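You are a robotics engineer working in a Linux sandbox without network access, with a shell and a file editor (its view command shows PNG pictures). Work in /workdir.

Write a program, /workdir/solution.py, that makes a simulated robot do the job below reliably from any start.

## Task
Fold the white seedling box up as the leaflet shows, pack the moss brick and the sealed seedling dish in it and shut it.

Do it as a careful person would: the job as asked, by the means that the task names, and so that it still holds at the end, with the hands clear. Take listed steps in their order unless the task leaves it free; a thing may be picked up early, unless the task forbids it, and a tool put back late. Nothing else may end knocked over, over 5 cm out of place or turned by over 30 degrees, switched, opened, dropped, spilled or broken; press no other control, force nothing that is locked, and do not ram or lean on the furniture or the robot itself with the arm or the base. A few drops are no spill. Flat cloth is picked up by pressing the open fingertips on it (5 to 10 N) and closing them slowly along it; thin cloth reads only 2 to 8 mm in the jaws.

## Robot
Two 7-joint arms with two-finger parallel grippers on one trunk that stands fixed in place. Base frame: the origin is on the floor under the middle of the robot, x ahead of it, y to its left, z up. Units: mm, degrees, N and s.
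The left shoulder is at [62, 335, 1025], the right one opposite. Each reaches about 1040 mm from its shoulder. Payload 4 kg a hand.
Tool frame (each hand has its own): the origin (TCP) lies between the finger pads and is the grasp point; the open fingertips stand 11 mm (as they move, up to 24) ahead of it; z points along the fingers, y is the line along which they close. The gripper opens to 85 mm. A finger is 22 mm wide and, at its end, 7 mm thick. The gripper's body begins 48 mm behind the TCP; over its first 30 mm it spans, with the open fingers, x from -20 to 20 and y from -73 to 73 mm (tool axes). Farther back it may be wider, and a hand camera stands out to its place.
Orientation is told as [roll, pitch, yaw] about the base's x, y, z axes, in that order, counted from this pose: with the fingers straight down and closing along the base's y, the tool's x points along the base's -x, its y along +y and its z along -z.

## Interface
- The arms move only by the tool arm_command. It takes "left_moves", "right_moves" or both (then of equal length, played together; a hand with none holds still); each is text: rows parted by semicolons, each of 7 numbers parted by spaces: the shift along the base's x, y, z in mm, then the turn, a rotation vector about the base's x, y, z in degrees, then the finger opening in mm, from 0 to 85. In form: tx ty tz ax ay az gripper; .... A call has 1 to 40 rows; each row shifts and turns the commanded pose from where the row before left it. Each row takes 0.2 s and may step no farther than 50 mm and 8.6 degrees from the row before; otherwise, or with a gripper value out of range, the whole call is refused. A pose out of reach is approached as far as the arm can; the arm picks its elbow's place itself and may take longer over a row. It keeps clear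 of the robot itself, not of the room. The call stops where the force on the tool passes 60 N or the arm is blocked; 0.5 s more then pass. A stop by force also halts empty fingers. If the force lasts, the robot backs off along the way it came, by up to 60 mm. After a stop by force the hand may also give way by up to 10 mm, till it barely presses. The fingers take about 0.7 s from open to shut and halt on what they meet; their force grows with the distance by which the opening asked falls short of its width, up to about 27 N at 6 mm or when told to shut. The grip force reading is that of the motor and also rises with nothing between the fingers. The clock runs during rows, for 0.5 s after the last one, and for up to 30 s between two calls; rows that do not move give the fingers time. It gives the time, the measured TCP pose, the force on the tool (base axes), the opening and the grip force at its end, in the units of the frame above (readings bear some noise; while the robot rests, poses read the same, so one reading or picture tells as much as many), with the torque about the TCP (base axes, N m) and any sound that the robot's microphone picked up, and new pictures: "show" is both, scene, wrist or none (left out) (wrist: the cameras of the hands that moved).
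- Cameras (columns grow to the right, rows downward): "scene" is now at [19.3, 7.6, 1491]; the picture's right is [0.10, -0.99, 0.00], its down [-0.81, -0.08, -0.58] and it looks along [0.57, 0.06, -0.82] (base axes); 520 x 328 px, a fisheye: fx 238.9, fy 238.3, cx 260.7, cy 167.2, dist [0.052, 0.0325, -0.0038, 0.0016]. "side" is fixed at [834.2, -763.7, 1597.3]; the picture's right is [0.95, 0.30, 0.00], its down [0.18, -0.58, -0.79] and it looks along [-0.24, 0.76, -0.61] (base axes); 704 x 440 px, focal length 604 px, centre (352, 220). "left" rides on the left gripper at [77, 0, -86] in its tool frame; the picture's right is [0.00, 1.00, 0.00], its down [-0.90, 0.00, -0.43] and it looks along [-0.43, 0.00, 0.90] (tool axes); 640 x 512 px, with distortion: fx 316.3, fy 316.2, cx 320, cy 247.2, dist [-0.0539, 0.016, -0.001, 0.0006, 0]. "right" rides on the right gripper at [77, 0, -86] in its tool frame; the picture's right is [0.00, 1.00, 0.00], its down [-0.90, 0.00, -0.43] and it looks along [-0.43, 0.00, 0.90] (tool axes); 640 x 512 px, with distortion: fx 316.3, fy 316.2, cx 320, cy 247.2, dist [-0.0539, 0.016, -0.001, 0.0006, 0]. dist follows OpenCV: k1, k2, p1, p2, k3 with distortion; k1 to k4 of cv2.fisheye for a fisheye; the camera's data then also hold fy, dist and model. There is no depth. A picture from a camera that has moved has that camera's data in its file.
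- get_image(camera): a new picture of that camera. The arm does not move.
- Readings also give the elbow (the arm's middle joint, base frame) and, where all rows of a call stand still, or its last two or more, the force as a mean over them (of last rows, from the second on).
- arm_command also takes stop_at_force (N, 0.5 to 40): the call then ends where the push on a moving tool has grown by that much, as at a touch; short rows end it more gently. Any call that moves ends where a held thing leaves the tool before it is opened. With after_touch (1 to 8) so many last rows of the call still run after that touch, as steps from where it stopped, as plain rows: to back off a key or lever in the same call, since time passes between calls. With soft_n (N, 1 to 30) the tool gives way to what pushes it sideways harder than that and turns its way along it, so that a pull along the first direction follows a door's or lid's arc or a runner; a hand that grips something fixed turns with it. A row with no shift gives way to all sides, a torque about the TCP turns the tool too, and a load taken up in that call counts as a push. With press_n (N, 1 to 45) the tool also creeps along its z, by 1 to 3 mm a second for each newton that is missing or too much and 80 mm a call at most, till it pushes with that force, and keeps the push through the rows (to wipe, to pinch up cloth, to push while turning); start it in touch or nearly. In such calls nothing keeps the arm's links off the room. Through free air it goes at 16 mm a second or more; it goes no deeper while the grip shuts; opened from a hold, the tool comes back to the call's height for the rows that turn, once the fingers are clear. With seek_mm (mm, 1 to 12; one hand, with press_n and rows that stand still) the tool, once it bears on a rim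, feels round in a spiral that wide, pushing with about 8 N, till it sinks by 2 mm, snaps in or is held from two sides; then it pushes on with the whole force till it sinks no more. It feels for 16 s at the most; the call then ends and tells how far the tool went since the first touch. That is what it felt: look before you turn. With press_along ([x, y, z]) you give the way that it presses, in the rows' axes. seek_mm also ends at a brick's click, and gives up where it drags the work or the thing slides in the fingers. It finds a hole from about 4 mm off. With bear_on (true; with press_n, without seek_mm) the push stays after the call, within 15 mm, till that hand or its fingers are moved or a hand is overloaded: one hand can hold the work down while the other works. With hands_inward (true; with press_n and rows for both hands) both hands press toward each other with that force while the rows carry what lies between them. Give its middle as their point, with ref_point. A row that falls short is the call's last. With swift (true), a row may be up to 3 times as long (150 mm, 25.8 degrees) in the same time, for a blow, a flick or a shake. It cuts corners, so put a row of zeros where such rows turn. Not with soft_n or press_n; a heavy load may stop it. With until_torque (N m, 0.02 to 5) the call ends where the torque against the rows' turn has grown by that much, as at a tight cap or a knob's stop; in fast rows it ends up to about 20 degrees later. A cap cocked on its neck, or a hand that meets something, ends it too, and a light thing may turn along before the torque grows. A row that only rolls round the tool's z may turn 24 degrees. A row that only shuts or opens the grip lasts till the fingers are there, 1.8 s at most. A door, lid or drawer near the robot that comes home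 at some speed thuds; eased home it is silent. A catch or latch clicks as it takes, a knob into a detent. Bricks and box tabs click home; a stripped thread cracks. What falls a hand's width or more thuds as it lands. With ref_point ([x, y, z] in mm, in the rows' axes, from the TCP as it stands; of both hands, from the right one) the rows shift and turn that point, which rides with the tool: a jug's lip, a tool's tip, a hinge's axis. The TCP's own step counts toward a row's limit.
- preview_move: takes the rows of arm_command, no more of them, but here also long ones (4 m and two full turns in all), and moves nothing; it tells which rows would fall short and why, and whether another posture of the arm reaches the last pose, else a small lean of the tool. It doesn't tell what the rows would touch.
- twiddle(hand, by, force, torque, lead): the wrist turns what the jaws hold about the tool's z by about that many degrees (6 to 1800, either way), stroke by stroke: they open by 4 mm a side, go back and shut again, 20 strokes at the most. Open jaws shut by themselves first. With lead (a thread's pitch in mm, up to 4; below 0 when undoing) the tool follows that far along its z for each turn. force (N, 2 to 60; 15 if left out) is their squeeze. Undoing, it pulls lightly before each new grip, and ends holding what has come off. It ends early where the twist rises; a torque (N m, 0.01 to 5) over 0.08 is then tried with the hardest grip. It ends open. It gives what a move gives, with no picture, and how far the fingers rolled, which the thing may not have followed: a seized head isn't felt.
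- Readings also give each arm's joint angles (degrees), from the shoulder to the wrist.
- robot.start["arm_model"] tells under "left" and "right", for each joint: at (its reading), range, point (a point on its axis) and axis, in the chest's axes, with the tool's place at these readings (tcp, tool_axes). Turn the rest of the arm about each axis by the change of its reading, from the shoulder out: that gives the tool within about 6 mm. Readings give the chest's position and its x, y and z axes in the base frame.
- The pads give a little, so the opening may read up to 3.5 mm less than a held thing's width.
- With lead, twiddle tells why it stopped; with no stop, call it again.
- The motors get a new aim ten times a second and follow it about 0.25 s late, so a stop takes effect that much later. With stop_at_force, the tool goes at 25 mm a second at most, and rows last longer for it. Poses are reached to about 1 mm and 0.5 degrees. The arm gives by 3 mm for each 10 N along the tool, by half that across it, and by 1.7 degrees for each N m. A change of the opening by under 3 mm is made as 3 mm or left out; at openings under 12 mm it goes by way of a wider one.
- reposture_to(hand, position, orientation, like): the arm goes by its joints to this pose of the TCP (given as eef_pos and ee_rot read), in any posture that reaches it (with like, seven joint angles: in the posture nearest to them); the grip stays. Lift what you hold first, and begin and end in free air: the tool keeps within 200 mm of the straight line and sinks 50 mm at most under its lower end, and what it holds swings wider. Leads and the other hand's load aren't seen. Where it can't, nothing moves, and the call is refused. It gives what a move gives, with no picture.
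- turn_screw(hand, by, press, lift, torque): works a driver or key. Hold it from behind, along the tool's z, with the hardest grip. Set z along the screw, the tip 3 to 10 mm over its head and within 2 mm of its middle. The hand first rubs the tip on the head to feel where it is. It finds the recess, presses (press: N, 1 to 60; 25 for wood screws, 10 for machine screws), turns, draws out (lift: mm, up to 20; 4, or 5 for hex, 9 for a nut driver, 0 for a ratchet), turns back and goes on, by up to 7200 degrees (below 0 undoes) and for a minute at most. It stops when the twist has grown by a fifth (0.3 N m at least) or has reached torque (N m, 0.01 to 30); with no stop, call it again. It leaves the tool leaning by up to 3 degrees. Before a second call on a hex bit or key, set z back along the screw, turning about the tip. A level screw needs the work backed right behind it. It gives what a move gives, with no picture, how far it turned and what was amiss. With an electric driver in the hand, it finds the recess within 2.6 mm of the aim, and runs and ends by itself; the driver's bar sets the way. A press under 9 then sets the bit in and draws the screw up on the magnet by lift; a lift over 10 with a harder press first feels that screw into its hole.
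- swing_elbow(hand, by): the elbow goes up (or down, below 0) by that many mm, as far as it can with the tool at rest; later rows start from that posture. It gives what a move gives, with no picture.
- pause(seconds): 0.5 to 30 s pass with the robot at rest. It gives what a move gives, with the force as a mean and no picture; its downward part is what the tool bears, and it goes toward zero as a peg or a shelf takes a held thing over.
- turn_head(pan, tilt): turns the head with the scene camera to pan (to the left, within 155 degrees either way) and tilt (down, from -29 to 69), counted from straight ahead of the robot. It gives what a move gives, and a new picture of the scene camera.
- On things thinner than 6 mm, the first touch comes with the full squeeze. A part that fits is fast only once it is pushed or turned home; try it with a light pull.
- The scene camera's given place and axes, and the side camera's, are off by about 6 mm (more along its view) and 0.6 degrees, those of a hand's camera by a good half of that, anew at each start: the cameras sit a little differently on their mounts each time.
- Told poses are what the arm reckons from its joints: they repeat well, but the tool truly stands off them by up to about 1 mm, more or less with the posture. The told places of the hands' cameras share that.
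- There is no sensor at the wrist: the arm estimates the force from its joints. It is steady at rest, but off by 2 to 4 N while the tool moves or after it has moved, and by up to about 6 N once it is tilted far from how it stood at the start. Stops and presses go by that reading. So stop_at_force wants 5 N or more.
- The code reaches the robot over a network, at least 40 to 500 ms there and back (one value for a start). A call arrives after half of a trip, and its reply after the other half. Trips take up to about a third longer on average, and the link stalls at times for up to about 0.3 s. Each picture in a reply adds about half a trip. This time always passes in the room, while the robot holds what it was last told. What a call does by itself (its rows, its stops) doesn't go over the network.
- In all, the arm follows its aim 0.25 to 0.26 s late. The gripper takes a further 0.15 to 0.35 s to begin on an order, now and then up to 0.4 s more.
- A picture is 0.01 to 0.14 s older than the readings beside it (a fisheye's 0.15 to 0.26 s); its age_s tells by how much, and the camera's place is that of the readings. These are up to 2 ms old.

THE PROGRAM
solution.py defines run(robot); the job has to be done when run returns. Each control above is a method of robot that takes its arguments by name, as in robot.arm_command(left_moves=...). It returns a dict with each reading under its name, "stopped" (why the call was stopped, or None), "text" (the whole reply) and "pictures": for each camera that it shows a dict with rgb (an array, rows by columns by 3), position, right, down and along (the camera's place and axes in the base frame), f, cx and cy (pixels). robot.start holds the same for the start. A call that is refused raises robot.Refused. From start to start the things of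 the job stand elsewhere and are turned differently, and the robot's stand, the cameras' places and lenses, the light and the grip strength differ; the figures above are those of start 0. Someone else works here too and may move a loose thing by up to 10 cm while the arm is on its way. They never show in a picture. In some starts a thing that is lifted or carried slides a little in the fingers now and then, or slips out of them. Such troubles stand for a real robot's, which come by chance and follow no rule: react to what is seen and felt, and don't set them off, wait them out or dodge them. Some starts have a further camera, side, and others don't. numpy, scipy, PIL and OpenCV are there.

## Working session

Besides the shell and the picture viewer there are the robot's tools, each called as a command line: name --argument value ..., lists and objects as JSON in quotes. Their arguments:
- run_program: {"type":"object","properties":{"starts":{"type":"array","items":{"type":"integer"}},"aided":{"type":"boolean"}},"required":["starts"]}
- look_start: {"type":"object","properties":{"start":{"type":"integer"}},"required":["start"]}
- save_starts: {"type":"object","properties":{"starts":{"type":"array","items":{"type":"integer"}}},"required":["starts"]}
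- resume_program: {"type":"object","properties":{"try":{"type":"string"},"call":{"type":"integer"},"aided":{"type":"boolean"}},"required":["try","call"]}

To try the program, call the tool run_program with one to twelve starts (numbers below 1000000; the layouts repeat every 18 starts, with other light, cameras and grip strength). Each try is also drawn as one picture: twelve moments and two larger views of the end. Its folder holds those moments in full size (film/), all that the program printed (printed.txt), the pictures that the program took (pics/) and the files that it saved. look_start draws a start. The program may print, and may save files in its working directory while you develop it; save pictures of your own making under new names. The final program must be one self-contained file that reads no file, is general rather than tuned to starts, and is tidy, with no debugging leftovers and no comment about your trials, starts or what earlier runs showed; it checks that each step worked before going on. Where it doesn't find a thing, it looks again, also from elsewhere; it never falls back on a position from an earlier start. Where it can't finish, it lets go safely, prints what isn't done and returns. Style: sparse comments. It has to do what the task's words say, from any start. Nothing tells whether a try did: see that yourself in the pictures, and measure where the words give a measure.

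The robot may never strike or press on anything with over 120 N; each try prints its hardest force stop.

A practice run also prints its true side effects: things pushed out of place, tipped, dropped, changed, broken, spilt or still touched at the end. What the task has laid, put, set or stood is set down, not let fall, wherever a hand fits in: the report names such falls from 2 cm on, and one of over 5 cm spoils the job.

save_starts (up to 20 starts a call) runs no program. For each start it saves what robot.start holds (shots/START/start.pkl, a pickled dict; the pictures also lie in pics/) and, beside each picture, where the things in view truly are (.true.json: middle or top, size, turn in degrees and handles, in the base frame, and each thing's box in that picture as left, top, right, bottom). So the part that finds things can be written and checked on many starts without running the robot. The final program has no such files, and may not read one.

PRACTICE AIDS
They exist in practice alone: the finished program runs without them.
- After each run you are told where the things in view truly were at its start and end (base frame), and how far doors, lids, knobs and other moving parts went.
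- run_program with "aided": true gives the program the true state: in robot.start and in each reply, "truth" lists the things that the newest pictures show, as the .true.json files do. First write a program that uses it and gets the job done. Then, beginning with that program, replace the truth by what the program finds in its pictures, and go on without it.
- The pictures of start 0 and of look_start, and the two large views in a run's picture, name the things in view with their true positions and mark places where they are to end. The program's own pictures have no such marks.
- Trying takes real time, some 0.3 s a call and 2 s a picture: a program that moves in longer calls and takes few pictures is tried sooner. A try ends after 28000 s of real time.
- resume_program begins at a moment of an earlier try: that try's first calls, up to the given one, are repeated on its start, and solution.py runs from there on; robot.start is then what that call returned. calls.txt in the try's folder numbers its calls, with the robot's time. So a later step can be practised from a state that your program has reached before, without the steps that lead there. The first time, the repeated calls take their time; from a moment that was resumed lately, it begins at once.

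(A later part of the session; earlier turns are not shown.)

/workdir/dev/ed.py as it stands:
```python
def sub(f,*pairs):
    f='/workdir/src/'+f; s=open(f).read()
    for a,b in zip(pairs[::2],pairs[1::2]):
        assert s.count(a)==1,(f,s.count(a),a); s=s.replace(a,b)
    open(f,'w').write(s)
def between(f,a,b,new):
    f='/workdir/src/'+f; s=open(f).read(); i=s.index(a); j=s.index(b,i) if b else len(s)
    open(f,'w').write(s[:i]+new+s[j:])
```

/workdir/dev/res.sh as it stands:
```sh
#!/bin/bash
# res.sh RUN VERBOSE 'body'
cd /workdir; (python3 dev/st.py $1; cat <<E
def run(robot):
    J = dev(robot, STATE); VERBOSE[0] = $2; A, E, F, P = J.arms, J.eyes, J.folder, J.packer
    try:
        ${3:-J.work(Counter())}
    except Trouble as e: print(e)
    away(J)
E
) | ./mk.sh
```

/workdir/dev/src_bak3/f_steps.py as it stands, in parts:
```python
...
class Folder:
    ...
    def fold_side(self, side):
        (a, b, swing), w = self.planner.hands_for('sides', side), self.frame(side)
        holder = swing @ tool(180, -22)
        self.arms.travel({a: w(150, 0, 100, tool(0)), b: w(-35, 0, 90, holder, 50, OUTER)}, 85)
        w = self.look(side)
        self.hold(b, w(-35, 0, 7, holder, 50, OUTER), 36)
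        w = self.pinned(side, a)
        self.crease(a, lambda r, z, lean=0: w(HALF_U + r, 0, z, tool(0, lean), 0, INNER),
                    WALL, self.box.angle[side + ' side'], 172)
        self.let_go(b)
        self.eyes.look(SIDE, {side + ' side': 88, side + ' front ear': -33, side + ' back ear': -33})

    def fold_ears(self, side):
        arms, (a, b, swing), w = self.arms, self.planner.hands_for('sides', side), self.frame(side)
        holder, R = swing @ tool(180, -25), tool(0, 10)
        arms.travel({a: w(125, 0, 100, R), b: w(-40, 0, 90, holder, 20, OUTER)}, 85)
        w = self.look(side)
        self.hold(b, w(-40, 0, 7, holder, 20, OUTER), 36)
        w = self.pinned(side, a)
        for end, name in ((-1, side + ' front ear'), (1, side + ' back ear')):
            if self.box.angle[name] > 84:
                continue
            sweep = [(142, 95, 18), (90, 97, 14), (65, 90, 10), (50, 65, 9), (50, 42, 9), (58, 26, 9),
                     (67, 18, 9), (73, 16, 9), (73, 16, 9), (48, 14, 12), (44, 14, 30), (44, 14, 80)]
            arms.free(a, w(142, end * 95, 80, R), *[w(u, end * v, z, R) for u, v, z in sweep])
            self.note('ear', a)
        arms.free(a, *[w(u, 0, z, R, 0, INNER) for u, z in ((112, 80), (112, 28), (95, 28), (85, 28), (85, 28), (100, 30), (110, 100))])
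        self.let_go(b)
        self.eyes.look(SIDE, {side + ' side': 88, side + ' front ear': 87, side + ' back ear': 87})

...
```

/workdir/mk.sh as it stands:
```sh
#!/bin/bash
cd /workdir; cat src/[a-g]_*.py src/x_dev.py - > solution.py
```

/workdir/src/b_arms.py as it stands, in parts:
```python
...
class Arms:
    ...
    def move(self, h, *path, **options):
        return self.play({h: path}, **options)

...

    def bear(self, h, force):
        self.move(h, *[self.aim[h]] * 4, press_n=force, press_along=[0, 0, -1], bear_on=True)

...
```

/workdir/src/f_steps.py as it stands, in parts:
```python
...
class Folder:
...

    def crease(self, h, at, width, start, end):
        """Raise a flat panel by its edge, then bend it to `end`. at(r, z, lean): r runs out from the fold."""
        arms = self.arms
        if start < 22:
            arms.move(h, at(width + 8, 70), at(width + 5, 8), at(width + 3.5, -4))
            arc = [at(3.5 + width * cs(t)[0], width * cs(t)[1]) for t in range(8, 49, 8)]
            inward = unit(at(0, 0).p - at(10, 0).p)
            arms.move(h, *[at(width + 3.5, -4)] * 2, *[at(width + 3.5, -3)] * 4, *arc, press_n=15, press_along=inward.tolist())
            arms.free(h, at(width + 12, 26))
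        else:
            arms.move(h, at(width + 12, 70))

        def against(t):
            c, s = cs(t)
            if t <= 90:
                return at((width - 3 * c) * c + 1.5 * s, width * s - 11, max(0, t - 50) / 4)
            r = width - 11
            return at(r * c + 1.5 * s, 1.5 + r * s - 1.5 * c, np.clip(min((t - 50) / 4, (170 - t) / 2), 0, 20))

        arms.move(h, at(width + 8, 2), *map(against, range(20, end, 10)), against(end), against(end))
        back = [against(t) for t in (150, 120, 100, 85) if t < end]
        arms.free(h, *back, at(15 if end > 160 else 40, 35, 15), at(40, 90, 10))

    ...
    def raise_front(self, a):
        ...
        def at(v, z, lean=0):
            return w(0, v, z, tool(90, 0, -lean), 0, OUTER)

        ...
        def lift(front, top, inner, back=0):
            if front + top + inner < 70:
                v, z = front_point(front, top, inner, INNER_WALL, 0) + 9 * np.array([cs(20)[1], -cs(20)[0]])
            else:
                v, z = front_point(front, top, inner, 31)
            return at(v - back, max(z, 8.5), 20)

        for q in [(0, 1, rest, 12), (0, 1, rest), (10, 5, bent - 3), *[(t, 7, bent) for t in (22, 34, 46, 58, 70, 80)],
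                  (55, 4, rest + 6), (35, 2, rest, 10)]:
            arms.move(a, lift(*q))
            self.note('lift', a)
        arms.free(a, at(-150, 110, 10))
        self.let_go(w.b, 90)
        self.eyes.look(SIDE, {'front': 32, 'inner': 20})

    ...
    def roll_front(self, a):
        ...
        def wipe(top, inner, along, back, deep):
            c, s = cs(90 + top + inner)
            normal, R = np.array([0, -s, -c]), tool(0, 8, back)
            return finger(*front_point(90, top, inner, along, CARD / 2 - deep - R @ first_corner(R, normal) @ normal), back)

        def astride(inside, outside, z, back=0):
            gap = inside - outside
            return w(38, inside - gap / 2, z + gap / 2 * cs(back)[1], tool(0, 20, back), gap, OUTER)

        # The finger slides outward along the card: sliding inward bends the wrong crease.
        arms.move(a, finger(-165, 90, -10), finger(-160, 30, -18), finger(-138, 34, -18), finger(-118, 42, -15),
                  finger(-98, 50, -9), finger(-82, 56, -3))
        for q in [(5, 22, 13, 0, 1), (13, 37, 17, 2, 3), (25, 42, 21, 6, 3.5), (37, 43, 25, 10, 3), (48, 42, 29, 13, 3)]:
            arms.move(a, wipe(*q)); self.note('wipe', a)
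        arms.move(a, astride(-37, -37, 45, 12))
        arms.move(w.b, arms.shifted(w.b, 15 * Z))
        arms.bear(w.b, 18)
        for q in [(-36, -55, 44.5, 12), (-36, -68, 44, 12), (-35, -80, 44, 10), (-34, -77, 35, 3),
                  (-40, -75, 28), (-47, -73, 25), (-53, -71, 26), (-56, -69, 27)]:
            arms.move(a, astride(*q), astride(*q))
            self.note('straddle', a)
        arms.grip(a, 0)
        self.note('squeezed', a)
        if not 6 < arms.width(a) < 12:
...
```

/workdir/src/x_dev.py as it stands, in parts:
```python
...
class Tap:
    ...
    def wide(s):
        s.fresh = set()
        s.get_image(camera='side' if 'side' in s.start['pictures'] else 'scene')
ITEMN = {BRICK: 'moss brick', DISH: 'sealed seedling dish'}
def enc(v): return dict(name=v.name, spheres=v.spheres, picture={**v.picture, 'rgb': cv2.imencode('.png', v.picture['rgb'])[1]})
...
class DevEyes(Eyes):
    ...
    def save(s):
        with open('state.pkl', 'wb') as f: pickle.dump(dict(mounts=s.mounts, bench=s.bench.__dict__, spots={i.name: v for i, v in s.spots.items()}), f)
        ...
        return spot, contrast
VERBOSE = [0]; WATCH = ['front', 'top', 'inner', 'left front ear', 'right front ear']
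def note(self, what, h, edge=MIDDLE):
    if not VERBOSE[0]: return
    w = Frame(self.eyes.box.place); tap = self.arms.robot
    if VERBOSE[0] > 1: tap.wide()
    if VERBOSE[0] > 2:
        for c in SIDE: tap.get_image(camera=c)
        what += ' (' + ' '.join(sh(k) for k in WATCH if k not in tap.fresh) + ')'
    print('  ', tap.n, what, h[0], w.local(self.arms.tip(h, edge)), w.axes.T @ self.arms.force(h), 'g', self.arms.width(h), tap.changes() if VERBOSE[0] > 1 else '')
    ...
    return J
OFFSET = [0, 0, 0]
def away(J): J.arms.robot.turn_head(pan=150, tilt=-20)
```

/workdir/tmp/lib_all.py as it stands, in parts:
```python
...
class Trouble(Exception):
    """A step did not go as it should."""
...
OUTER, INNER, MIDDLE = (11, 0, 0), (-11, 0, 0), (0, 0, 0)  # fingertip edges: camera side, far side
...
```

View /workdir/tmp/v.png

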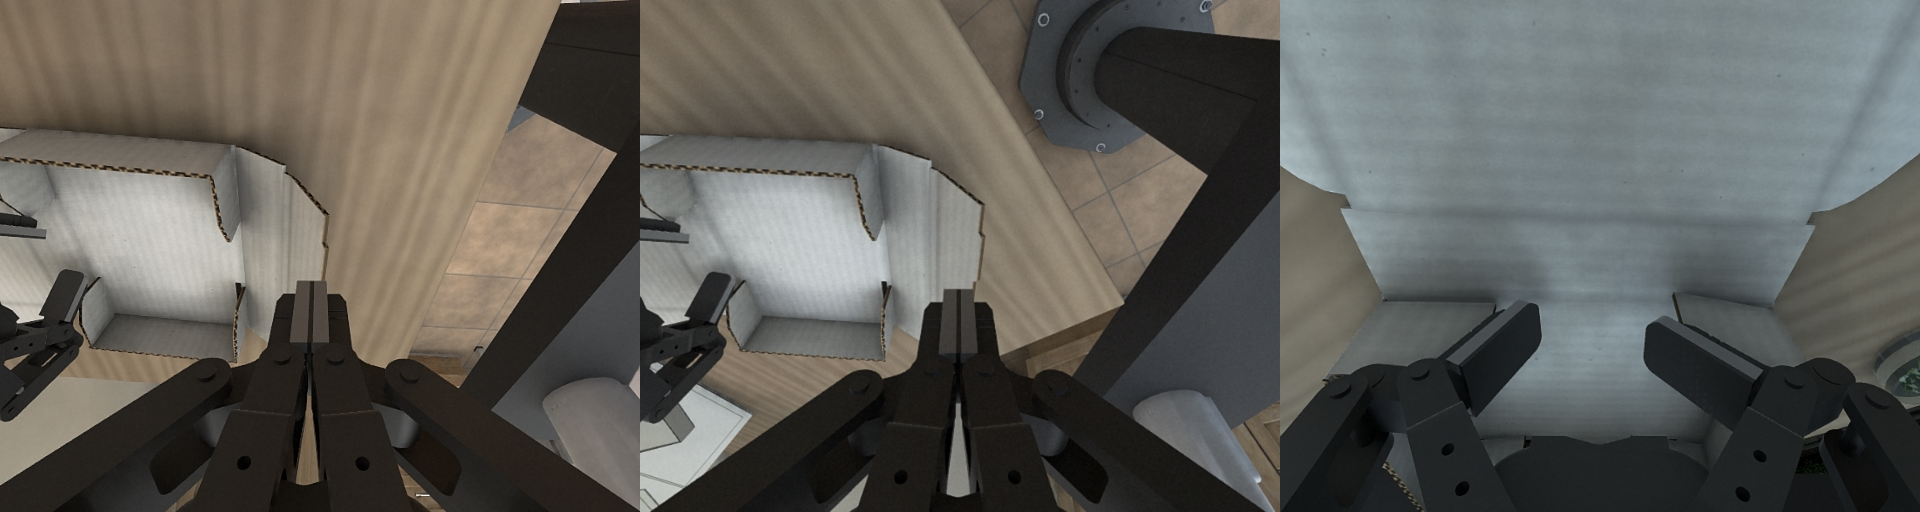

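```bash
cd /workdir; cut -c1-170 runs/103_*/printed.txt | head -30; cut -c1-170 runs/104_*/printed.txt | head -40; sed -n '/^def run/,$p' runs/103_*/solution.py | cut -c1-200
```

```text
   4 @420,136,-107 
   14 c l [-74.3  -0.2  29.1] [-3.7 -0.2  2.2] g 0.0 ls 115
   16 c l [-69.4  -0.2  26.5] [-2.8  0.8  0.9] g 0.0 ls 125
   18 c l [-65.4   0.1  23.3] [-3.8  1.6  2.7] g 0.0 ls 135
   20 c l [-64.1   0.3  21.6] [-5.5 -1.   7.3] g 0.0 lbe -8 lfe -8 ls 139
   22 c l [-62.4   0.4  19.5] [-7.6 -2.5 13.9] g 0.0 lbe -21 lfe -21 ls 144
   24 c l [-60.9   0.6  17. ] [-9.7 -1.7 19. ] g 0.0 lbe -39 lfe -39 ls 150
   26 c l [-58.7   0.6  13.2] [-5.  -1.  10.9] g 0.0 lbe -69 lfe -69 ls 158
   30 lbe -33 lfe -33 ls 87 | {'ls': (48, 87), 'lfe': (0, -33), 'lbe': (0, -33)}
   5 @420,136,-107 
   17 rbe -22 rfe -22 rs 78 | {'rs': (47, 78), 'rfe': (5, -22), 'rbe': (-5, -22)}
   27 @529,117,-85 
   42 lbe -19 lfe -19 ls 77 | {'ls': (48, 77), 'lfe': (3, -19), 'lbe': (5, -19)}
   51 ear r [ 43.5 -13.2  80.9] [ 2.8  1.7 -3.3] g 0.0 rfe 87 rs 75
   53 ear r [43.9 14.8 79.1] [ 0.6 -0.  -1.8] g 0.0 rbe 86 rs 60
   57 rs 78
   66 ear l [-43.6 -14.8  79.9] [ 1.5 -0.3 -0.2] g 0.0 @531,118,-85 lfe 86 ls 72
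   68 ear l [-43.3  14.   80.7] [ 1.8 -0.4 -0.1] g 0.0 lbe 86 ls 68
   72 ls 78
   85 @535,118,-85 INN 21
   100 FRO 38 TOP 2
   111 wipe r [ 26.8 -69.5  66.2] [-0.2 -2.6 -1.6] g 0.0 FRO 86 INN 26 lfe 89 TOP 5
   113 wipe r [ 27.1 -55.7  63.3] [-0.3 -4.1 -0.8] g 0.0 FRO 94 INN 32 lfe 106 rfe 106 TOP 9
   115 wipe r [ 26.9 -46.6  60.4] [-0.  -5.3  0.6] g 0.0 FRO 99 INN 37 lfe 128 ls 72 rfe 139 rs 76 TOP 13
   117 wipe r [ 26.4 -43.6  59.3] [  4.5 -10.1   7.1] g 0.0 FRO 101 lfe 133 ls 70 rfe 146 rs 74
   119 wipe r [ 26.5 -40.4  59.3] [  6.4 -19.7  18.3] g 0.0 @537,117,-85 lfe 139 rs 72
   122 straddle r [ 25.6 -41.3  56.5] [-1.6  2.1  9.7] g 20.5 FRO 99 INN 46 lfe 118 ls 68 rfe 121 rs 69
   124 straddle r [ 26.8 -50.8  53. ] [ 0.1 -1.   5.1] g 33.5 INN 43
   126 straddle r [ 27.4 -57.8  53.2] [ 1.5 -2.6  1. ] g 46.4 FRO 100 INN 41 lfe 122 ls 65 rfe 124 rs 66
   128 straddle r [ 26.7 -52.7  44.4] [-0.  -0.1  4.5] g 46.7 rfe 122
   130 straddle r [ 27.4 -52.9  36.9] [1.9 1.7 5.9] g 39.7 FRO 98 lfe 111 rfe 111
   132 straddle r [ 27.3 -56.8  35.9] [ 0.9 -1.2  9. ] g 31.6 FRO 88 INN 60 lfe 98 rfe 98 TOP 9
   134 straddle r [ 27.4 -58.7  35.7] [ 1.  -0.9  7.2] g 31.6 FRO 86 INN 62 lfe 96 rfe 95
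   136 straddle r [ 27.3 -59.8  35.6] [ 0.4 -0.8  5. ] g 31.6 
   138 squeezed r [ 27.5 -60.2  35.5] [ 0.7 -1.3  5.4] g 31.6 INN 64 lfe 93 rfe 93
the front wall is not between the fingers
def run(robot):
    J = dev(robot, STATE); VERBOSE[0] = 2; A, E, F, P = J.arms, J.eyes, J.folder, J.packer
    try:
        
        c0 = F.crease; F.crease = lambda h, at, width, start, end: c0(h, at, width, start, 170)
        m0 = A.move
        def move(h, *p, **k):
            if len(p) > 14 and not k:
                m0(h, *p[:-7])
                for q in p[-7:]: m0(h, q); F.note('c', h, INNER)
            else: return m0(h, *p, **k)
        A.move = move; F.fold_side('left')
    except Trouble as e: print(e)
    away(J)
```

```bash
cd /workdir; cp -r src dev/src_bak4; cp dev/src_bak3/f_steps.py src/f_steps.py; python3 - <<'E'
import sys; sys.path.insert(0,'dev')
from ed import *
f='f_steps.py'
sub(f,"side + ' side'], 172)","side + ' side'], 186)")
sub(f,"""against(end), against(end))
""","""against(end), against(end))
        self.note('deepest', h, INNER)
""")
E
dev/res.sh 099_start33 2 "
        class Stop(Trouble): pass
        def stop(a): raise Stop('before roll')
        F.roll_front = stop; J.work(Counter())"
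```

```text
(no output)
```

resume_program --try "runs/099_start33" --call 18 --aided true

```text
start 33: the program ran to its end; ended at 247 s after 113 calls; force stops 0; side effects: none; picture: runs/106_start33/film.png
truly, at the start (base frame, mm): white seedling box middle [420.0, 136.0, 741.0], turned -107.0 degrees; moss brick middle [512.0, -130.0, 748.0], turned -8.0 degrees; white seedling box inside top [421.0, 135.0, 743.0], turned -107.0 degrees; sealed seedling dish middle [668.0, -118.0, 748.0], turned 83.0 degrees; white seedling box left back ear middle [534.0, 212.0, 741.0], turned to 0.0 degrees (shut 90.0, open 0.0); white seedling box left side middle [452.0, 238.0, 741.0], turned to 0.0 degrees (shut 90.0, open 0.0); white seedling box back wall middle [503.0, 110.0, 741.0], turned to -0.0 degrees (shut 90.0, open 0.0); white seedling box left lid wing middle [613.0, 177.0, 741.0], turned to 0.0 degrees (shut 90.0, open 0.0); red vent plug middle [445.0, -235.0, 750.0], turned 90.0 degrees; white seedling box left front ear middle [367.0, 264.0, 741.0], turned to -0.0 degrees (shut 90.0, open 0.0); white seedling box lid middle [581.0, 85.0, 741.0], turned to -0.0 degrees (shut 90.0, open 0.0); white seedling box front wall middle [336.0, 162.0, 741.0], turned to -0.0 degrees (shut 90.0, open 0.0); red vent plug middle [445.0, -300.0, 750.0], turned 90.0 degrees; white seedling box wall top middle [313.0, 169.0, 741.0], turned to -0.0 degrees (shut 90.0, open 0.0); clear dome middle [605.0, -290.0, 790.0], turned -90.0 degrees; white seedling box right back ear middle [470.0, 8.0, 741.0], turned to 0.0 degrees (shut 90.0, open 0.0)
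truly, at the end (base frame, mm): white seedling box middle [539.0, 122.0, 742.0], turned -85.0 degrees; moss brick middle [512.0, -130.0, 748.0], turned -8.0 degrees; white seedling box inside top [541.0, 122.0, 743.0], turned -85.0 degrees; sealed seedling dish middle [668.0, -118.0, 748.0], turned 83.0 degrees; white seedling box inner wall middle [427.0, 112.0, 789.0], turned to 24.4 degrees (shut 90.0, open 0.0); white seedling box left side middle [532.0, 211.0, 762.0], turned to 82.8 degrees (shut 90.0, open 0.0); white seedling box left back ear middle [598.0, 194.0, 765.0], turned to 86.5 degrees (shut 90.0, open 0.0); white seedling box left front ear middle [469.0, 180.0, 765.0], turned to 86.7 degrees (shut 90.0, open 0.0); white seedling box right back ear middle [609.0, 61.0, 765.0], turned to 86.6 degrees (shut 90.0, open 0.0); white seedling box right front ear middle [481.0, 52.0, 766.0], turned to 86.9 degrees (shut 90.0, open 0.0); white seedling box right side middle [547.0, 33.0, 762.0], turned to 80.9 degrees (shut 90.0, open 0.0); white seedling box front wall middle [457.0, 115.0, 754.0], turned to 38.0 degrees (shut 90.0, open 0.0); white seedling box wall top middle [438.0, 113.0, 769.0], turned to 1.3 degrees (shut 90.0, open 0.0); white seedling box back wall middle [626.0, 130.0, 742.0], turned to 0.1 degrees (shut 90.0, open 0.0); white seedling box lid middle [708.0, 137.0, 742.0], turned to -0.2 degrees (shut 90.0, open 0.0); white seedling box left lid wing middle [702.0, 234.0, 742.0], turned to -0.0 degrees (shut 90.0, open 0.0)
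truly, parts that move: white seedling box left back ear turns from 90 (shut) to 0 (open) degrees: 0 at the start, -74.1 to 86.6 on the way, 86.5 at the end; white seedling box left side turns from 90 (shut) to 0 (open) degrees: 0 at the start, 0 to 160.3 on the way, 82.8 at the end; white seedling box back wall turns from 90 (shut) to 0 (open) degrees: -0 at the start, -0 to 0.4 on the way, 0.1 at the end; white seedling box left lid wing turns from 90 (shut) to 0 (open) degrees: 0 at the start, 0 to 0 on the way, -0 at the end; white seedling box left front ear turns from 90 (shut) to 0 (open) degrees: -0 at the start, -74.2 to 87.4 on the way, 86.7 at the end; white seedling box lid turns from 90 (shut) to 0 (open) degrees: -0 at the start, -0.3 to -0 on the way, -0.2 at the end; white seedling box front wall turns from 90 (shut) to 0 (open) degrees: -0 at the start, -0 to 78.8 on the way, 38 at the end; white seedling box wall top turns from 90 (shut) to 0 (open) degrees: -0 at the start, -0 to 12.7 on the way, 1.3 at the end
1 fold_side l
   4 @420,136,-107 
   13 deepest l [-60.1   0.9  14.7] [-7.1 -4.8 30.9] g 0.0 lbe -74 lfe -74 ls 160
   17 lbe -37 lfe -37 ls 82
   27 @531,122,-85 
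27 fold_side r
   39 deepest r [59.2  1.4 16.4] [12.1 -8.7 23.5] g 0.0 rbe -45 rfe -46 rs 152
   43 rbe -34 rfe -34 rs 81
43 fold_ears r
   52 ear r [ 44.3 -14.9  79.7] [ 0.4 -0.2 -1.3] g 0.0 @533,122,-85 rfe 87
   54 ear r [44.4 13.9 80.4] [-0.3 -0.3 -1.9] g 0.0 rbe 87 rs 62
   58 rs 81
58 fold_ears l
   67 ear l [-43.8 -14.2  79.9] [-0.9  0.4  0.2] g 0.0 lfe 87 ls 80
   69 ear l [-43.9  14.1  79.2] [-0.1  0.5 -0.5] g 0.0 lbe 86 ls 70
   73 ls 83
73 raise_front r
   86 @540,123,-85 INN 24
   88 lift r [   0.5 -167.6    7.1] [ 2.3  2.2 -1.4] g 0.0 
   90 lift r [  -0.  -156.7    6.7] [ 1.6 -2.7 -2.2] g 0.0 INN 26
   92 lift r [   0.6 -144.1   28.4] [ 1.6 -1.6 -3.7] g 0.0 FRO 10 INN 38 TOP 7
   94 lift r [   0.4 -133.1   44.7] [ 1.8 -0.5 -3.5] g 0.0 FRO 22
   96 lift r [   0.1 -121.9   55.8] [ 0.8 -1.5 -2.8] g 0.0 FRO 34
   98 lift r [   0.1 -108.6   63.9] [ 2.5 -1.9 -2.2] g 0.0 FRO 45 INN 41
   100 lift r [  0.2 -94.6  69.3] [ 1.4 -1.9 -2.3] g 0.0 FRO 57
   102 lift r [  0.9 -78.3  71.7] [ 1.8 -2.9  0.5] g 0.0 FRO 69
   104 lift r [ -0.6 -66.6  70.5] [0.3 0.3 0.2] g 0.0 FRO 79
   106 lift r [   0.7 -104.8   68.7] [-0.8  2.1 -1.4] g 0.0 FRO 57 INN 28 TOP 3
   108 lift r [   0.2 -140.1   51.4] [ 1.2  1.2 -2. ] g 0.0 FRO 38 INN 24
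112 stop r
before roll
```

```bash
cd /workdir; python3 - <<'E'
import sys; sys.path.insert(0,'dev')
from ed import *
f='f_steps.py'
sub(f,"side + ' side'], 186)","side + ' side'], PAR['end'])")
sub(f,"""        self.note('deepest', h, INNER)
""","""        self.note('deepest', h, INNER)
        for t in PAR['dwell']:
            arms.reply = arms.robot.pause(seconds=t); self.note('dwell', h, INNER)
""")
sub('x_dev.py',"OFFSET = [0, 0, 0]","OFFSET = [0, 0, 0]; PAR = dict(end=141, dwell=[])")
E
dev/res.sh 099_start33 2 "PAR.update(end=141, dwell=[2, 5, 15]); F.fold_side('left'); PAR.update(end=176, dwell=[2, 5, 15]); F.fold_side('left')"
```

```text
(no output)
```

resume_program --try "runs/099_start33" --call 18 --aided true

```text
start 33: the program ran to its end; ended at 159 s after 44 calls; force stops 0; side effects: none; picture: runs/107_start33/film.png
truly, at the start (base frame, mm): white seedling box middle [420.0, 136.0, 741.0], turned -107.0 degrees; moss brick middle [512.0, -130.0, 748.0], turned -8.0 degrees; white seedling box inside top [421.0, 135.0, 743.0], turned -107.0 degrees; sealed seedling dish middle [668.0, -118.0, 748.0], turned 83.0 degrees; white seedling box left back ear middle [534.0, 212.0, 741.0], turned to 0.0 degrees (shut 90.0, open 0.0); white seedling box left side middle [452.0, 238.0, 741.0], turned to 0.0 degrees (shut 90.0, open 0.0); white seedling box back wall middle [503.0, 110.0, 741.0], turned to -0.0 degrees (shut 90.0, open 0.0); white seedling box left lid wing middle [613.0, 177.0, 741.0], turned to 0.0 degrees (shut 90.0, open 0.0); red vent plug middle [445.0, -235.0, 750.0], turned 90.0 degrees; white seedling box left front ear middle [367.0, 264.0, 741.0], turned to -0.0 degrees (shut 90.0, open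 0.0); white seedling box lid middle [581.0, 85.0, 741.0], turned to -0.0 degrees (shut 90.0, open 0.0); white seedling box front wall middle [336.0, 162.0, 741.0], turned to -0.0 degrees (shut 90.0, open 0.0); red vent plug middle [445.0, -300.0, 750.0], turned 90.0 degrees; white seedling box wall top middle [313.0, 169.0, 741.0], turned to -0.0 degrees (shut 90.0, open 0.0); clear dome middle [605.0, -290.0, 790.0], turned -90.0 degrees; white seedling box right back ear middle [470.0, 8.0, 741.0], turned to 0.0 degrees (shut 90.0, open 0.0)
truly, at the end (base frame, mm): white seedling box middle [420.0, 137.0, 741.0], turned -108.0 degrees; moss brick middle [512.0, -130.0, 748.0], turned -8.0 degrees; white seedling box inside top [422.0, 136.0, 743.0], turned -108.0 degrees; sealed seedling dish middle [668.0, -118.0, 748.0], turned 83.0 degrees; white seedling box left side middle [446.0, 217.0, 762.0], turned to 95.9 degrees (shut 90.0, open 0.0); white seedling box right side middle [388.0, 34.0, 742.0], turned to 0.2 degrees (shut 90.0, open 0.0); white seedling box left front ear middle [373.0, 259.0, 764.0], turned to -44.2 degrees (shut 90.0, open 0.0); white seedling box left back ear middle [527.0, 208.0, 763.0], turned to -44.2 degrees (shut 90.0, open 0.0); white seedling box front wall middle [337.0, 163.0, 742.0], turned to 0.1 degrees (shut 90.0, open 0.0); white seedling box back wall middle [503.0, 110.0, 742.0], turned to 0.0 degrees (shut 90.0, open 0.0); white seedling box right back ear middle [471.0, 8.0, 742.0], turned to 0.2 degrees (shut 90.0, open 0.0); white seedling box right front ear middle [303.0, 61.0, 742.0], turned to 0.0 degrees (shut 90.0, open 0.0); white seedling box wall top middle [314.0, 170.0, 742.0], turned to -0.0 degrees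 (shut 90.0, open 0.0); white seedling box inner wall middle [292.0, 177.0, 742.0], turned to -0.0 degrees (shut 90.0, open 0.0); white seedling box lid middle [582.0, 85.0, 742.0], turned to -0.1 degrees (shut 90.0, open 0.0); white seedling box right lid wing middle [555.0, -8.0, 742.0], turned to -0.0 degrees (shut 90.0, open 0.0)
truly, parts that move: white seedling box left back ear turns from 90 (shut) to 0 (open) degrees: 0 at the start, -77.1 to 0.1 on the way, -44.2 at the end; white seedling box left side turns from 90 (shut) to 0 (open) degrees: 0 at the start, 0 to 160.1 on the way, 95.9 at the end; white seedling box back wall turns from 90 (shut) to 0 (open) degrees: -0 at the start, -0 to 0.2 on the way, 0 at the end; white seedling box left lid wing turns from 90 (shut) to 0 (open) degrees: 0 at the start, 0 to 0 on the way, -0 at the end; white seedling box left front ear turns from 90 (shut) to 0 (open) degrees: -0 at the start, -77.1 to -0 on the way, -44.2 at the end; white seedling box lid turns from 90 (shut) to 0 (open) degrees: -0 at the start, -0.1 to -0 on the way, -0.1 at the end; white seedling box front wall turns from 90 (shut) to 0 (open) degrees: -0 at the start, -0 to 0.1 on the way, 0.1 at the end; white seedling box wall top turns from 90 (shut) to 0 (open) degrees: -0 at the start, -0 to -0 on the way, -0 at the end
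   4 @420,136,-107 
   13 deepest l [-65.   1.  24.] [-1.4  0.8  3.4] g 0.0 ls 135
   15 dwell l [-65.    1.1  24. ] [-1.5  0.7  3.5] g 0.0 
   17 dwell l [-65.1   1.1  23.9] [-1.4  0.9  3.1] g 0.0 
   19 dwell l [-65.3   1.3  23.9] [-1.8  1.   2.9] g 0.0 
   23 ls 80 | {'ls': (49, 80)}
   33 deepest l [-61.6   0.9  16.4] [-10.5  -3.   26.9] g 0.0 lbe -42 lfe -42 ls 151
   35 dwell l [-59.4   1.1  11.7] [-5.4 -1.2 17. ] g 0.0 lbe -76 lfe -76 ls 160
   37 dwell l [-59.4   1.1  11.7] [-5.5 -1.  16.8] g 0.0 
   39 dwell l [-59.6   1.3  11.7] [-5.6 -0.7 16.7] g 0.0 
   43 lbe -44 lfe -44 ls 96 | ERR the box is not as expected | {'ls': (88, 96), 'lfe': (-33, -44), 'lbe': (-33, -44)}
```

```bash
cd /workdir; python3 - <<'E'
import sys; sys.path.insert(0,'dev')
from ed import *
f='f_steps.py'
sub(f,"side + ' side'], PAR['end'])","side + ' side'], 180, 12)")
sub(f,"""        self.note('deepest', h, INNER)
        for t in PAR['dwell']:
            arms.reply = arms.robot.pause(seconds=t); self.note('dwell', h, INNER)
""","""        if dwell:
            arms.wait(dwell)
        self.note('deepest', h, INNER)
""")
sub(f,"def crease(self, h, at, width, start, end):","def crease(self, h, at, width, start, end, dwell=0):")
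sub(f,"""bend it to `end`. at(r, z, lean): r runs out from the fold.\"\"\"""","""bend it to `end`. at(r, z, lean): r runs out from the fold.

        The longer the card is kept bent, the less it springs back.
        \"\"\"""")
sub(f,"{side + ' side': 88, side + ' front ear': -33, side + ' back ear': -33}","{side + ' side': 93, side + ' front ear': -42, side + ' back ear': -42}")
sub(f,"{side + ' side': 88, side + ' front ear': 87","{side + ' side': 91, side + ' front ear': 87")
sub(f,"sweep = [(142, 95, 18),","sweep = [(146, 90, 18), (120, 94, 16),")
sub(f,"w(142, end * 95, 80, R)","w(146, end * 90, 80, R)")
sub(f,"""            arms.move(a, lift(*q))
            self.note('lift', a)
""","""            arms.move(a, lift(*q))
""")
sub('b_arms.py',"    def bear(self, h, force):","""    def wait(self, seconds):
        self.reply = self.robot.pause(seconds=seconds)

    def bear(self, h, force):""")
E
dev/res.sh 099_start33 2 "
        class Stop(Trouble): pass
        r = F.roll_front
        def stop(a): r(a); raise Stop('after roll')
        F.roll_front = stop; J.work(Counter())"
```

```text
(no output)
```

resume_program --try "runs/099_start33" --call 18 --aided true

```text
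start 33: the program ran to its end; ended at 323 s after 156 calls; force stops 0; side effects: none; picture: runs/108_start33/film.png
truly, at the start (base frame, mm): white seedling box middle [420.0, 136.0, 741.0], turned -107.0 degrees; moss brick middle [512.0, -130.0, 748.0], turned -8.0 degrees; white seedling box inside top [421.0, 135.0, 743.0], turned -107.0 degrees; sealed seedling dish middle [668.0, -118.0, 748.0], turned 83.0 degrees; white seedling box left back ear middle [534.0, 212.0, 741.0], turned to 0.0 degrees (shut 90.0, open 0.0); white seedling box left side middle [452.0, 238.0, 741.0], turned to 0.0 degrees (shut 90.0, open 0.0); white seedling box back wall middle [503.0, 110.0, 741.0], turned to -0.0 degrees (shut 90.0, open 0.0); white seedling box left lid wing middle [613.0, 177.0, 741.0], turned to 0.0 degrees (shut 90.0, open 0.0); red vent plug middle [445.0, -235.0, 750.0], turned 90.0 degrees; white seedling box left front ear middle [367.0, 264.0, 741.0], turned to -0.0 degrees (shut 90.0, open 0.0); white seedling box lid middle [581.0, 85.0, 741.0], turned to -0.0 degrees (shut 90.0, open 0.0); white seedling box front wall middle [336.0, 162.0, 741.0], turned to -0.0 degrees (shut 90.0, open 0.0); red vent plug middle [445.0, -300.0, 750.0], turned 90.0 degrees; white seedling box wall top middle [313.0, 169.0, 741.0], turned to -0.0 degrees (shut 90.0, open 0.0); clear dome middle [605.0, -290.0, 790.0], turned -90.0 degrees; white seedling box right back ear middle [470.0, 8.0, 741.0], turned to 0.0 degrees (shut 90.0, open 0.0)
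truly, at the end (base frame, mm): white seedling box middle [543.0, 118.0, 742.0], turned -87.0 degrees; moss brick middle [512.0, -130.0, 748.0], turned -8.0 degrees; white seedling box inside top [544.0, 118.0, 743.0], turned -87.0 degrees; sealed seedling dish middle [668.0, -118.0, 748.0], turned 83.0 degrees; white seedling box left front ear middle [476.0, 175.0, 761.0], turned to 89.5 degrees (shut 90.0, open 0.0); white seedling box wall top middle [479.0, 115.0, 783.0], turned to 88.3 degrees (shut 90.0, open 0.0); white seedling box inner wall middle [483.0, 115.0, 763.0], turned to 90.7 degrees (shut 90.0, open 0.0); white seedling box front wall middle [476.0, 115.0, 762.0], turned to 89.3 degrees (shut 90.0, open 0.0); white seedling box left side middle [538.0, 204.0, 762.0], turned to 91.9 degrees (shut 90.0, open 0.0); white seedling box right front ear middle [483.0, 55.0, 761.0], turned to 89.5 degrees (shut 90.0, open 0.0); white seedling box right side middle [547.0, 33.0, 762.0], turned to 91.9 degrees (shut 90.0, open 0.0); white seedling box left back ear middle [604.0, 184.0, 761.0], turned to 86.7 degrees (shut 90.0, open 0.0); white seedling box right back ear middle [610.0, 59.0, 761.0], turned to 87.1 degrees (shut 90.0, open 0.0); white seedling box back wall middle [630.0, 123.0, 742.0], turned to -0.1 degrees (shut 90.0, open 0.0); white seedling box left lid wing middle [709.0, 224.0, 742.0], turned to 0.0 degrees (shut 90.0, open 0.0); white seedling box lid middle [712.0, 127.0, 742.0], turned to 0.1 degrees (shut 90.0, open 0.0)
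truly, parts that move: white seedling box left back ear turns from 90 (shut) to 0 (open) degrees: 0 at the start, -78.3 to 86.9 on the way, 86.7 at the end; white seedling box left side turns from 90 (shut) to 0 (open) degrees: 0 at the start, 0 to 160.5 on the way, 91.9 at the end; white seedling box back wall turns from 90 (shut) to 0 (open) degrees: -0 at the start, -0.1 to 0.3 on the way, -0.1 at the end; white seedling box left lid wing turns from 90 (shut) to 0 (open) degrees: 0 at the start, 0 to 0 on the way, 0 at the end; white seedling box left front ear turns from 90 (shut) to 0 (open) degrees: -0 at the start, -78.4 to 95.7 on the way, 89.5 at the end; white seedling box lid turns from 90 (shut) to 0 (open) degrees: -0 at the start, -0.3 to 0.1 on the way, 0.1 at the end; white seedling box front wall turns from 90 (shut) to 0 (open) degrees: -0 at the start, -0 to 90.9 on the way, 89.3 at the end; white seedling box wall top turns from 90 (shut) to 0 (open) degrees: -0 at the start, -0 to 90 on the way, 88.3 at the end
1 fold_side l
   4 @420,136,-107 
   14 deepest l [-58.1   1.3  11.8] [-5.6 -2.  19.1] g 0.0 lbe -78 lfe -78 ls 160
   18 lbe -45 lfe -45 ls 96
   28 @531,119,-85 ls 93
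28 fold_side r
   41 deepest r [57.2  1.2 12. ] [ 8.2 -1.5 12.2] g 0.0 rbe -77 rfe -77 rs 160
   45 @533,119,-85 rbe -44 rfe -44 rs 96 | {'rfe': (12, -44)}
45 fold_ears r
   54 ear r [ 43.3 -15.1  80.1] [ 1.3  0.1 -2.3] g 0.0 rfe 87 rs 82
   56 ear r [43.6 12.9 80.1] [ 2.  -0.8 -2.8] g 0.0 @535,120,-85 rbe 87 rs 78
   60 rs 92
60 fold_ears l
   69 ear l [-43.7 -14.2  78.5] [1.5 0.2 0.1] g 0.0 @537,122,-85 lfe 87 ls 82
   71 ear l [-44.1  13.7  79.7] [0.5 1.  1. ] g 0.0 lbe 87 ls 78
   75 ls 92
75 raise_front r
   88 @542,122,-86 INN 21
   103 FRO 37 TOP 2
103 stop r
   114 wipe r [ 27.9 -69.9  67.3] [ 2.1 -1.7 -1.7] g 0.0 FRO 86 INN 26 lfe 89 rfe 89 TOP 5
   116 wipe r [ 26.4 -57.2  64.6] [ 0.6 -3.3  0.1] g 0.0 @541,120,-85 FRO 91 INN 35 TOP 10
   118 wipe r [ 25.9 -47.4  62.4] [ 0.6 -3.2  1. ] g 0.0 INN 44 lfe 94 rfe 94 TOP 16
   120 wipe r [ 26.  -39.   58.5] [ 1.7 -2.5  2. ] g 0.0 INN 48 lfe 96 rfe 96 TOP 26
   122 wipe r [ 25.8 -37.3  57.1] [  3.6 -11.7  11.7] g 0.0 
   125 straddle r [ 26.7 -44.4  53.9] [ 0.9 -1.5  0.7] g 18.9 INN 58 lfe 90 rfe 90 TOP 32
   127 straddle r [ 26.8 -50.3  54.9] [2.3 0.  0.8] g 32.4 
   129 straddle r [ 26.8 -56.5  55.3] [ 2.3 -0.3  1.8] g 45.6 
   131 straddle r [ 26.8 -54.5  44.3] [ 0.6 -0.3  5.1] g 43.2 INN 68 TOP 39
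   133 straddle r [ 27.4 -55.9  36.8] [-0.3 -0.2  2. ] g 35.1 INN 79 TOP 44
   135 straddle r [ 27.5 -58.1  33.1] [-0.1  1.7  1.5] g 26.5 FRO 85 INN 92
  STOP 136 stopped in row 2 (right hand): the held thing left the tool; the commanded pose is now the
   138 straddle r [ 28.1 -60.3  33.1] [1.3 0.9 2.8] g 19.2 INN 112 TOP 35
   140 straddle r [ 27.9 -60.9  32.8] [1.9 2.4 1.5] g 13.2 FRO 90 INN 127 TOP 32
   142 squeezed r [ 27.9 -61.4  32.7] [2.6 2.7 0.5] g 10.8 INN 131 TOP 35
   147 press l [-56.1 -60.5  47.6] [-3.7 -3.5 23.1] g 0.0 @543,119,-87 INN 128 TOP 43
   149 press l [-56.1 -59.2  46.4] [-7.3 -8.1 43.9] g 0.0 INN 120 TOP 59
  !! 150 heard: click, click
   151 open l [-55.8 -57.5  43.6] [-6.7 -4.8 43.7] g 0.0 INN 91 TOP 90
after roll
```

```bash
cd /workdir; ls runs/108_start33/pics | grep png | tail -32 | tr '\n' ' '; python3 - <<'E'
from PIL import Image
import glob
fs=sorted(glob.glob('runs/108_start33/pics/*_side.png'))[-17:-11]; print(fs)
s=Image.new('RGB',(1920,1280))
for i,f in enumerate(fs):
    im=Image.open(f); s.paste(im.crop((200,40,400,240)).resize((640,640),Image.LANCZOS),(640*(i%3),640*(i//3)))
s.save('tmp/v.png')
E
```

```text
119_left.png 121_right.png 122_left.png 127_right.png 128_left.png 134_right.png 149_right.png 150_left.png 152_right.png 153_left.png 158_right.png 159_left.png 162_scene.png 164_scene.png 166_scene.png 168_scene.png 170_scene.png 173_scene.png 175_scene.png 177_scene.png 179_scene.png 181_scene.png 183_scene.png 186_scene.png 188_scene.png 190_scene.png 195_scene.png 197_scene.png 199_scene.png 202_right.png 203_left.png 204_scene.png []
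```

View /workdir/tmp/v.png

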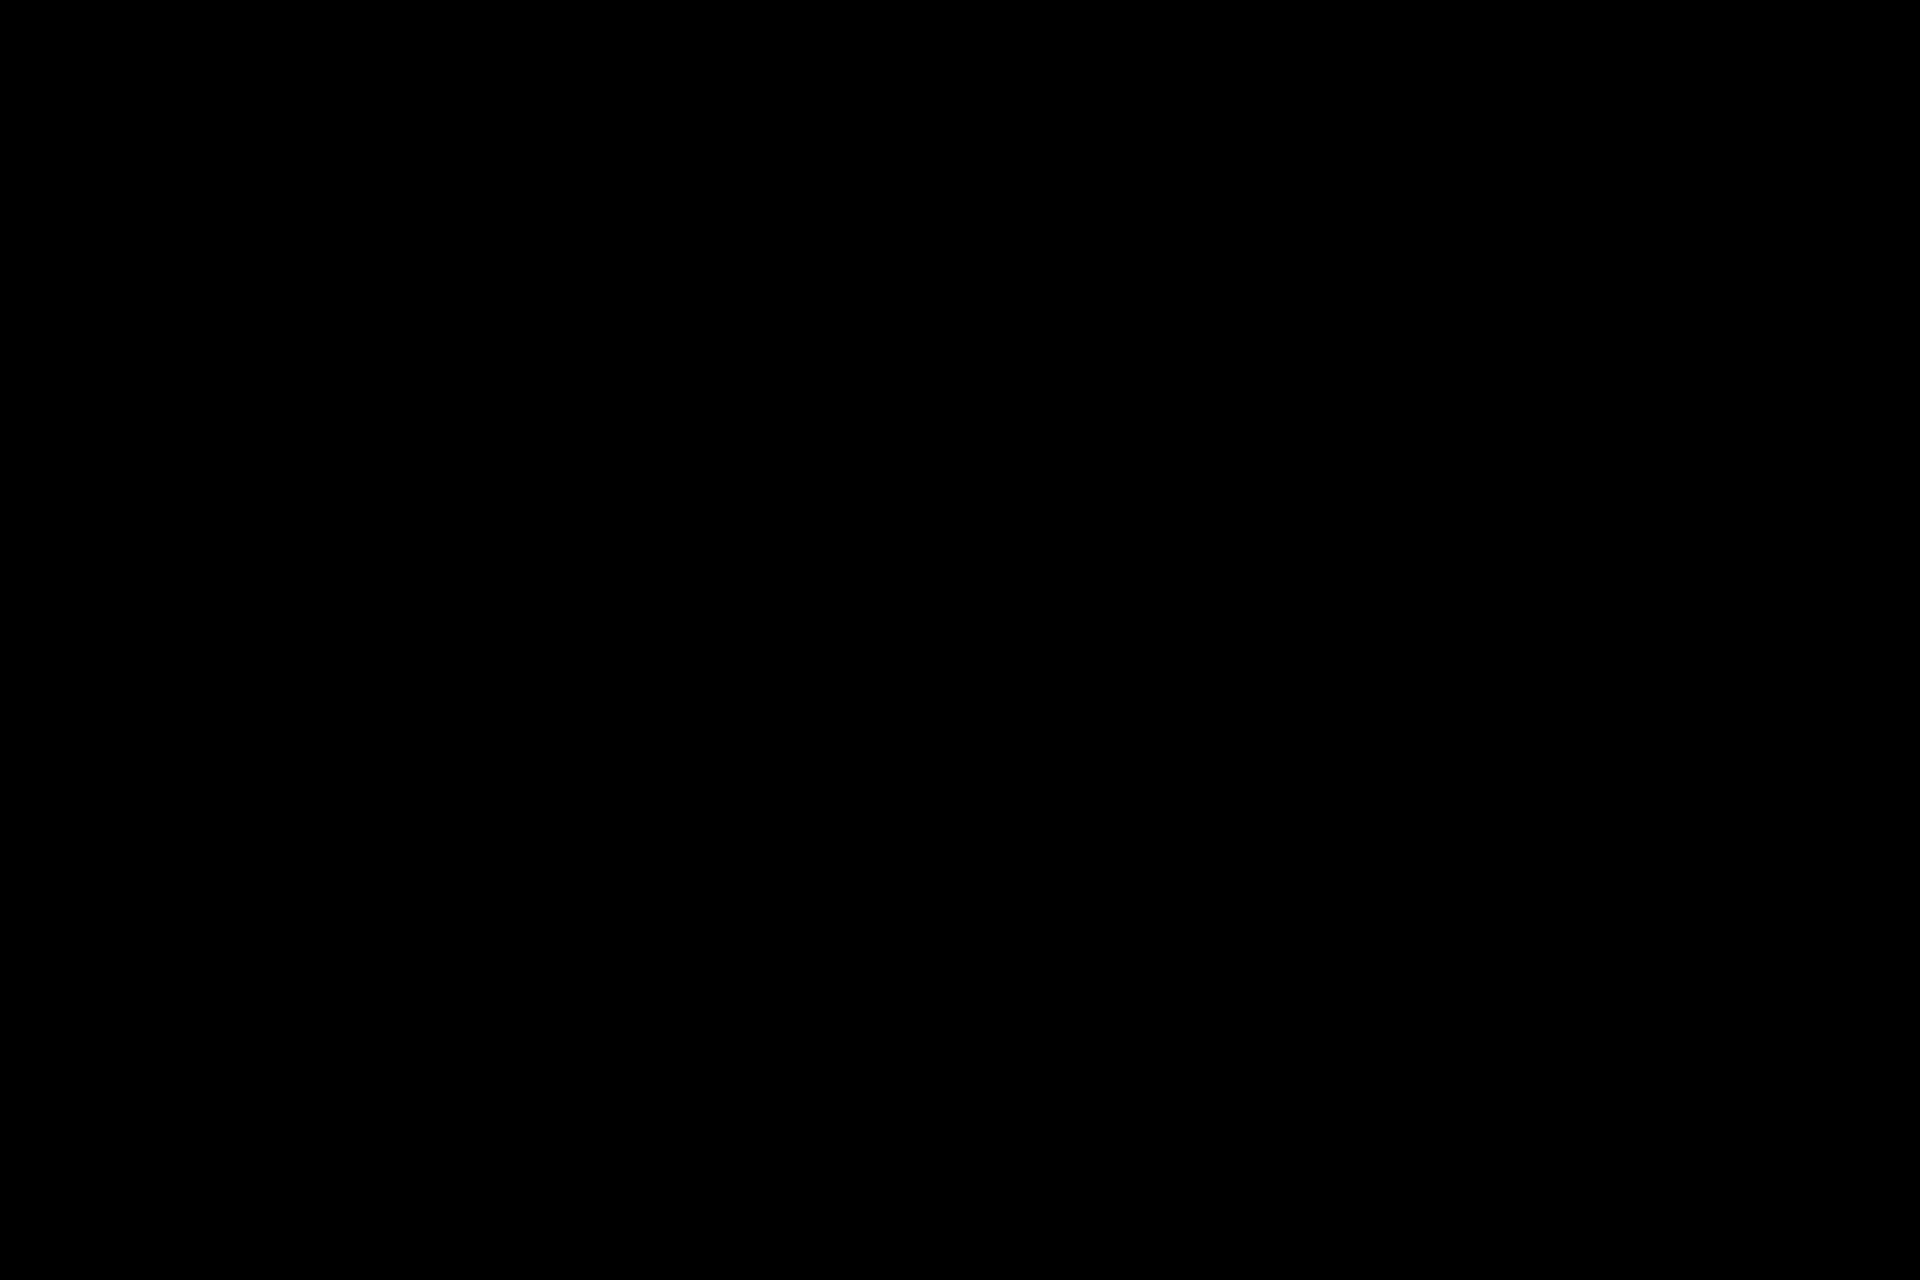

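```bash
cd /workdir; sed -n '/def roll_front/,/arms.grip(a, 0)/p' runs/079_start13/solution.py | cut -c1-190; python3 - <<'E'
import sys; sys.path.insert(0,'dev')
from ed import *
sub('x_dev.py',"""        s.get_image(camera='side' if 'side' in s.start['pictures'] else 'scene')
""","""        if getattr(s, 'has_side', True):
            try: return s.get_image(camera='side')
            except Exception: s.has_side = False
        s.get_image(camera='scene')
""")
E
```

```text
    def roll_front(self, a):
        """Roll the front wall over the ears, squeeze it flat and press its tabs into the slots."""
        arms = self.arms
        self.hold_ears(a)
        w = self.frame(a)
        arms.travel({a: w(50, -120, 110, tool(0, 12))}, 90)
        self.eyes.look([a], {'left side': 91, 'right side': 91})
        w = self.frame(a); w.origin += w.way(*OFFSET)

        def finger(v, z, back):
            return w(27, v, z, tool(0, 8, back))

        def wipe(top, inner, along, back, deep):
            c, s = cs(90 + top + inner)
            normal, R = np.array([0, -s, -c]), tool(0, 8, back)
            return finger(*front_point(90, top, inner, along, CARD / 2 - deep - R @ first_corner(R, normal) @ normal), back)

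        def astride(inside, outside, z, back=0):
            gap = inside - outside
            return w(38, inside - gap / 2, z + gap / 2 * cs(back)[1], tool(0, 20, back), gap, OUTER)

        # The finger slides outward along the card: sliding inward bends the wrong crease.
        arms.move(a, finger(-165, 90, -10), finger(-160, 30, -18), finger(-138, 34, -18), finger(-118, 42, -15),
                  finger(-98, 50, -9), finger(-82, 56, -3))
        for q in [(5, 22, 13, 0, 1), (13, 37, 17, 2, 3), (25, 42, 21, 6, 3.5), (37, 43, 25, 10, 3), (48, 42, 29, 13, 3)]:
            arms.move(a, wipe(*q))
            if q[0] in (13, 37, 48): self.note('roll', a)
        arms.move(a, astride(-37, -37, 45, 12))
        arms.move(w.b, arms.shifted(w.b, 15 * Z))
        self.note('ease', w.b)
        arms.bear(w.b, 18)
        for q in [(-36, -55, 44.5, 12), (-36, -68, 44, 12), (-35, -80, 44, 10), (-34, -77, 35, 3), (-40, -75, 28),
                  (-47, -73, 25), (-53, -71, 26), (-56, -69, 27)]:
            arms.move(a, astride(*q), astride(*q))
            if q[2] < 40: self.note('straddle', a)
        arms.grip(a, 0)
```

```bash
cd /workdir; python3 - <<'E'
import sys; sys.path.insert(0,'dev')
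from ed import *
sub('x_dev.py',"WATCH = ['front', 'top', 'inner', 'left front ear', 'right front ear']","WATCH = ['front', 'top', 'inner', 'left front ear', 'right front ear', 'left side', 'right side']")
sub('f_steps.py',"""            arms.move(a, wipe(*q)); self.note('wipe', a)
""","""            arms.move(a, wipe(*q)); self.note('wipe', a)
        if PAR.get('halt'): raise Trouble('halt')
""")
E
dev/res.sh 108_start33 3 "PAR.update(halt=1); F.roll_front('right')"
```

```text
(no output)
```

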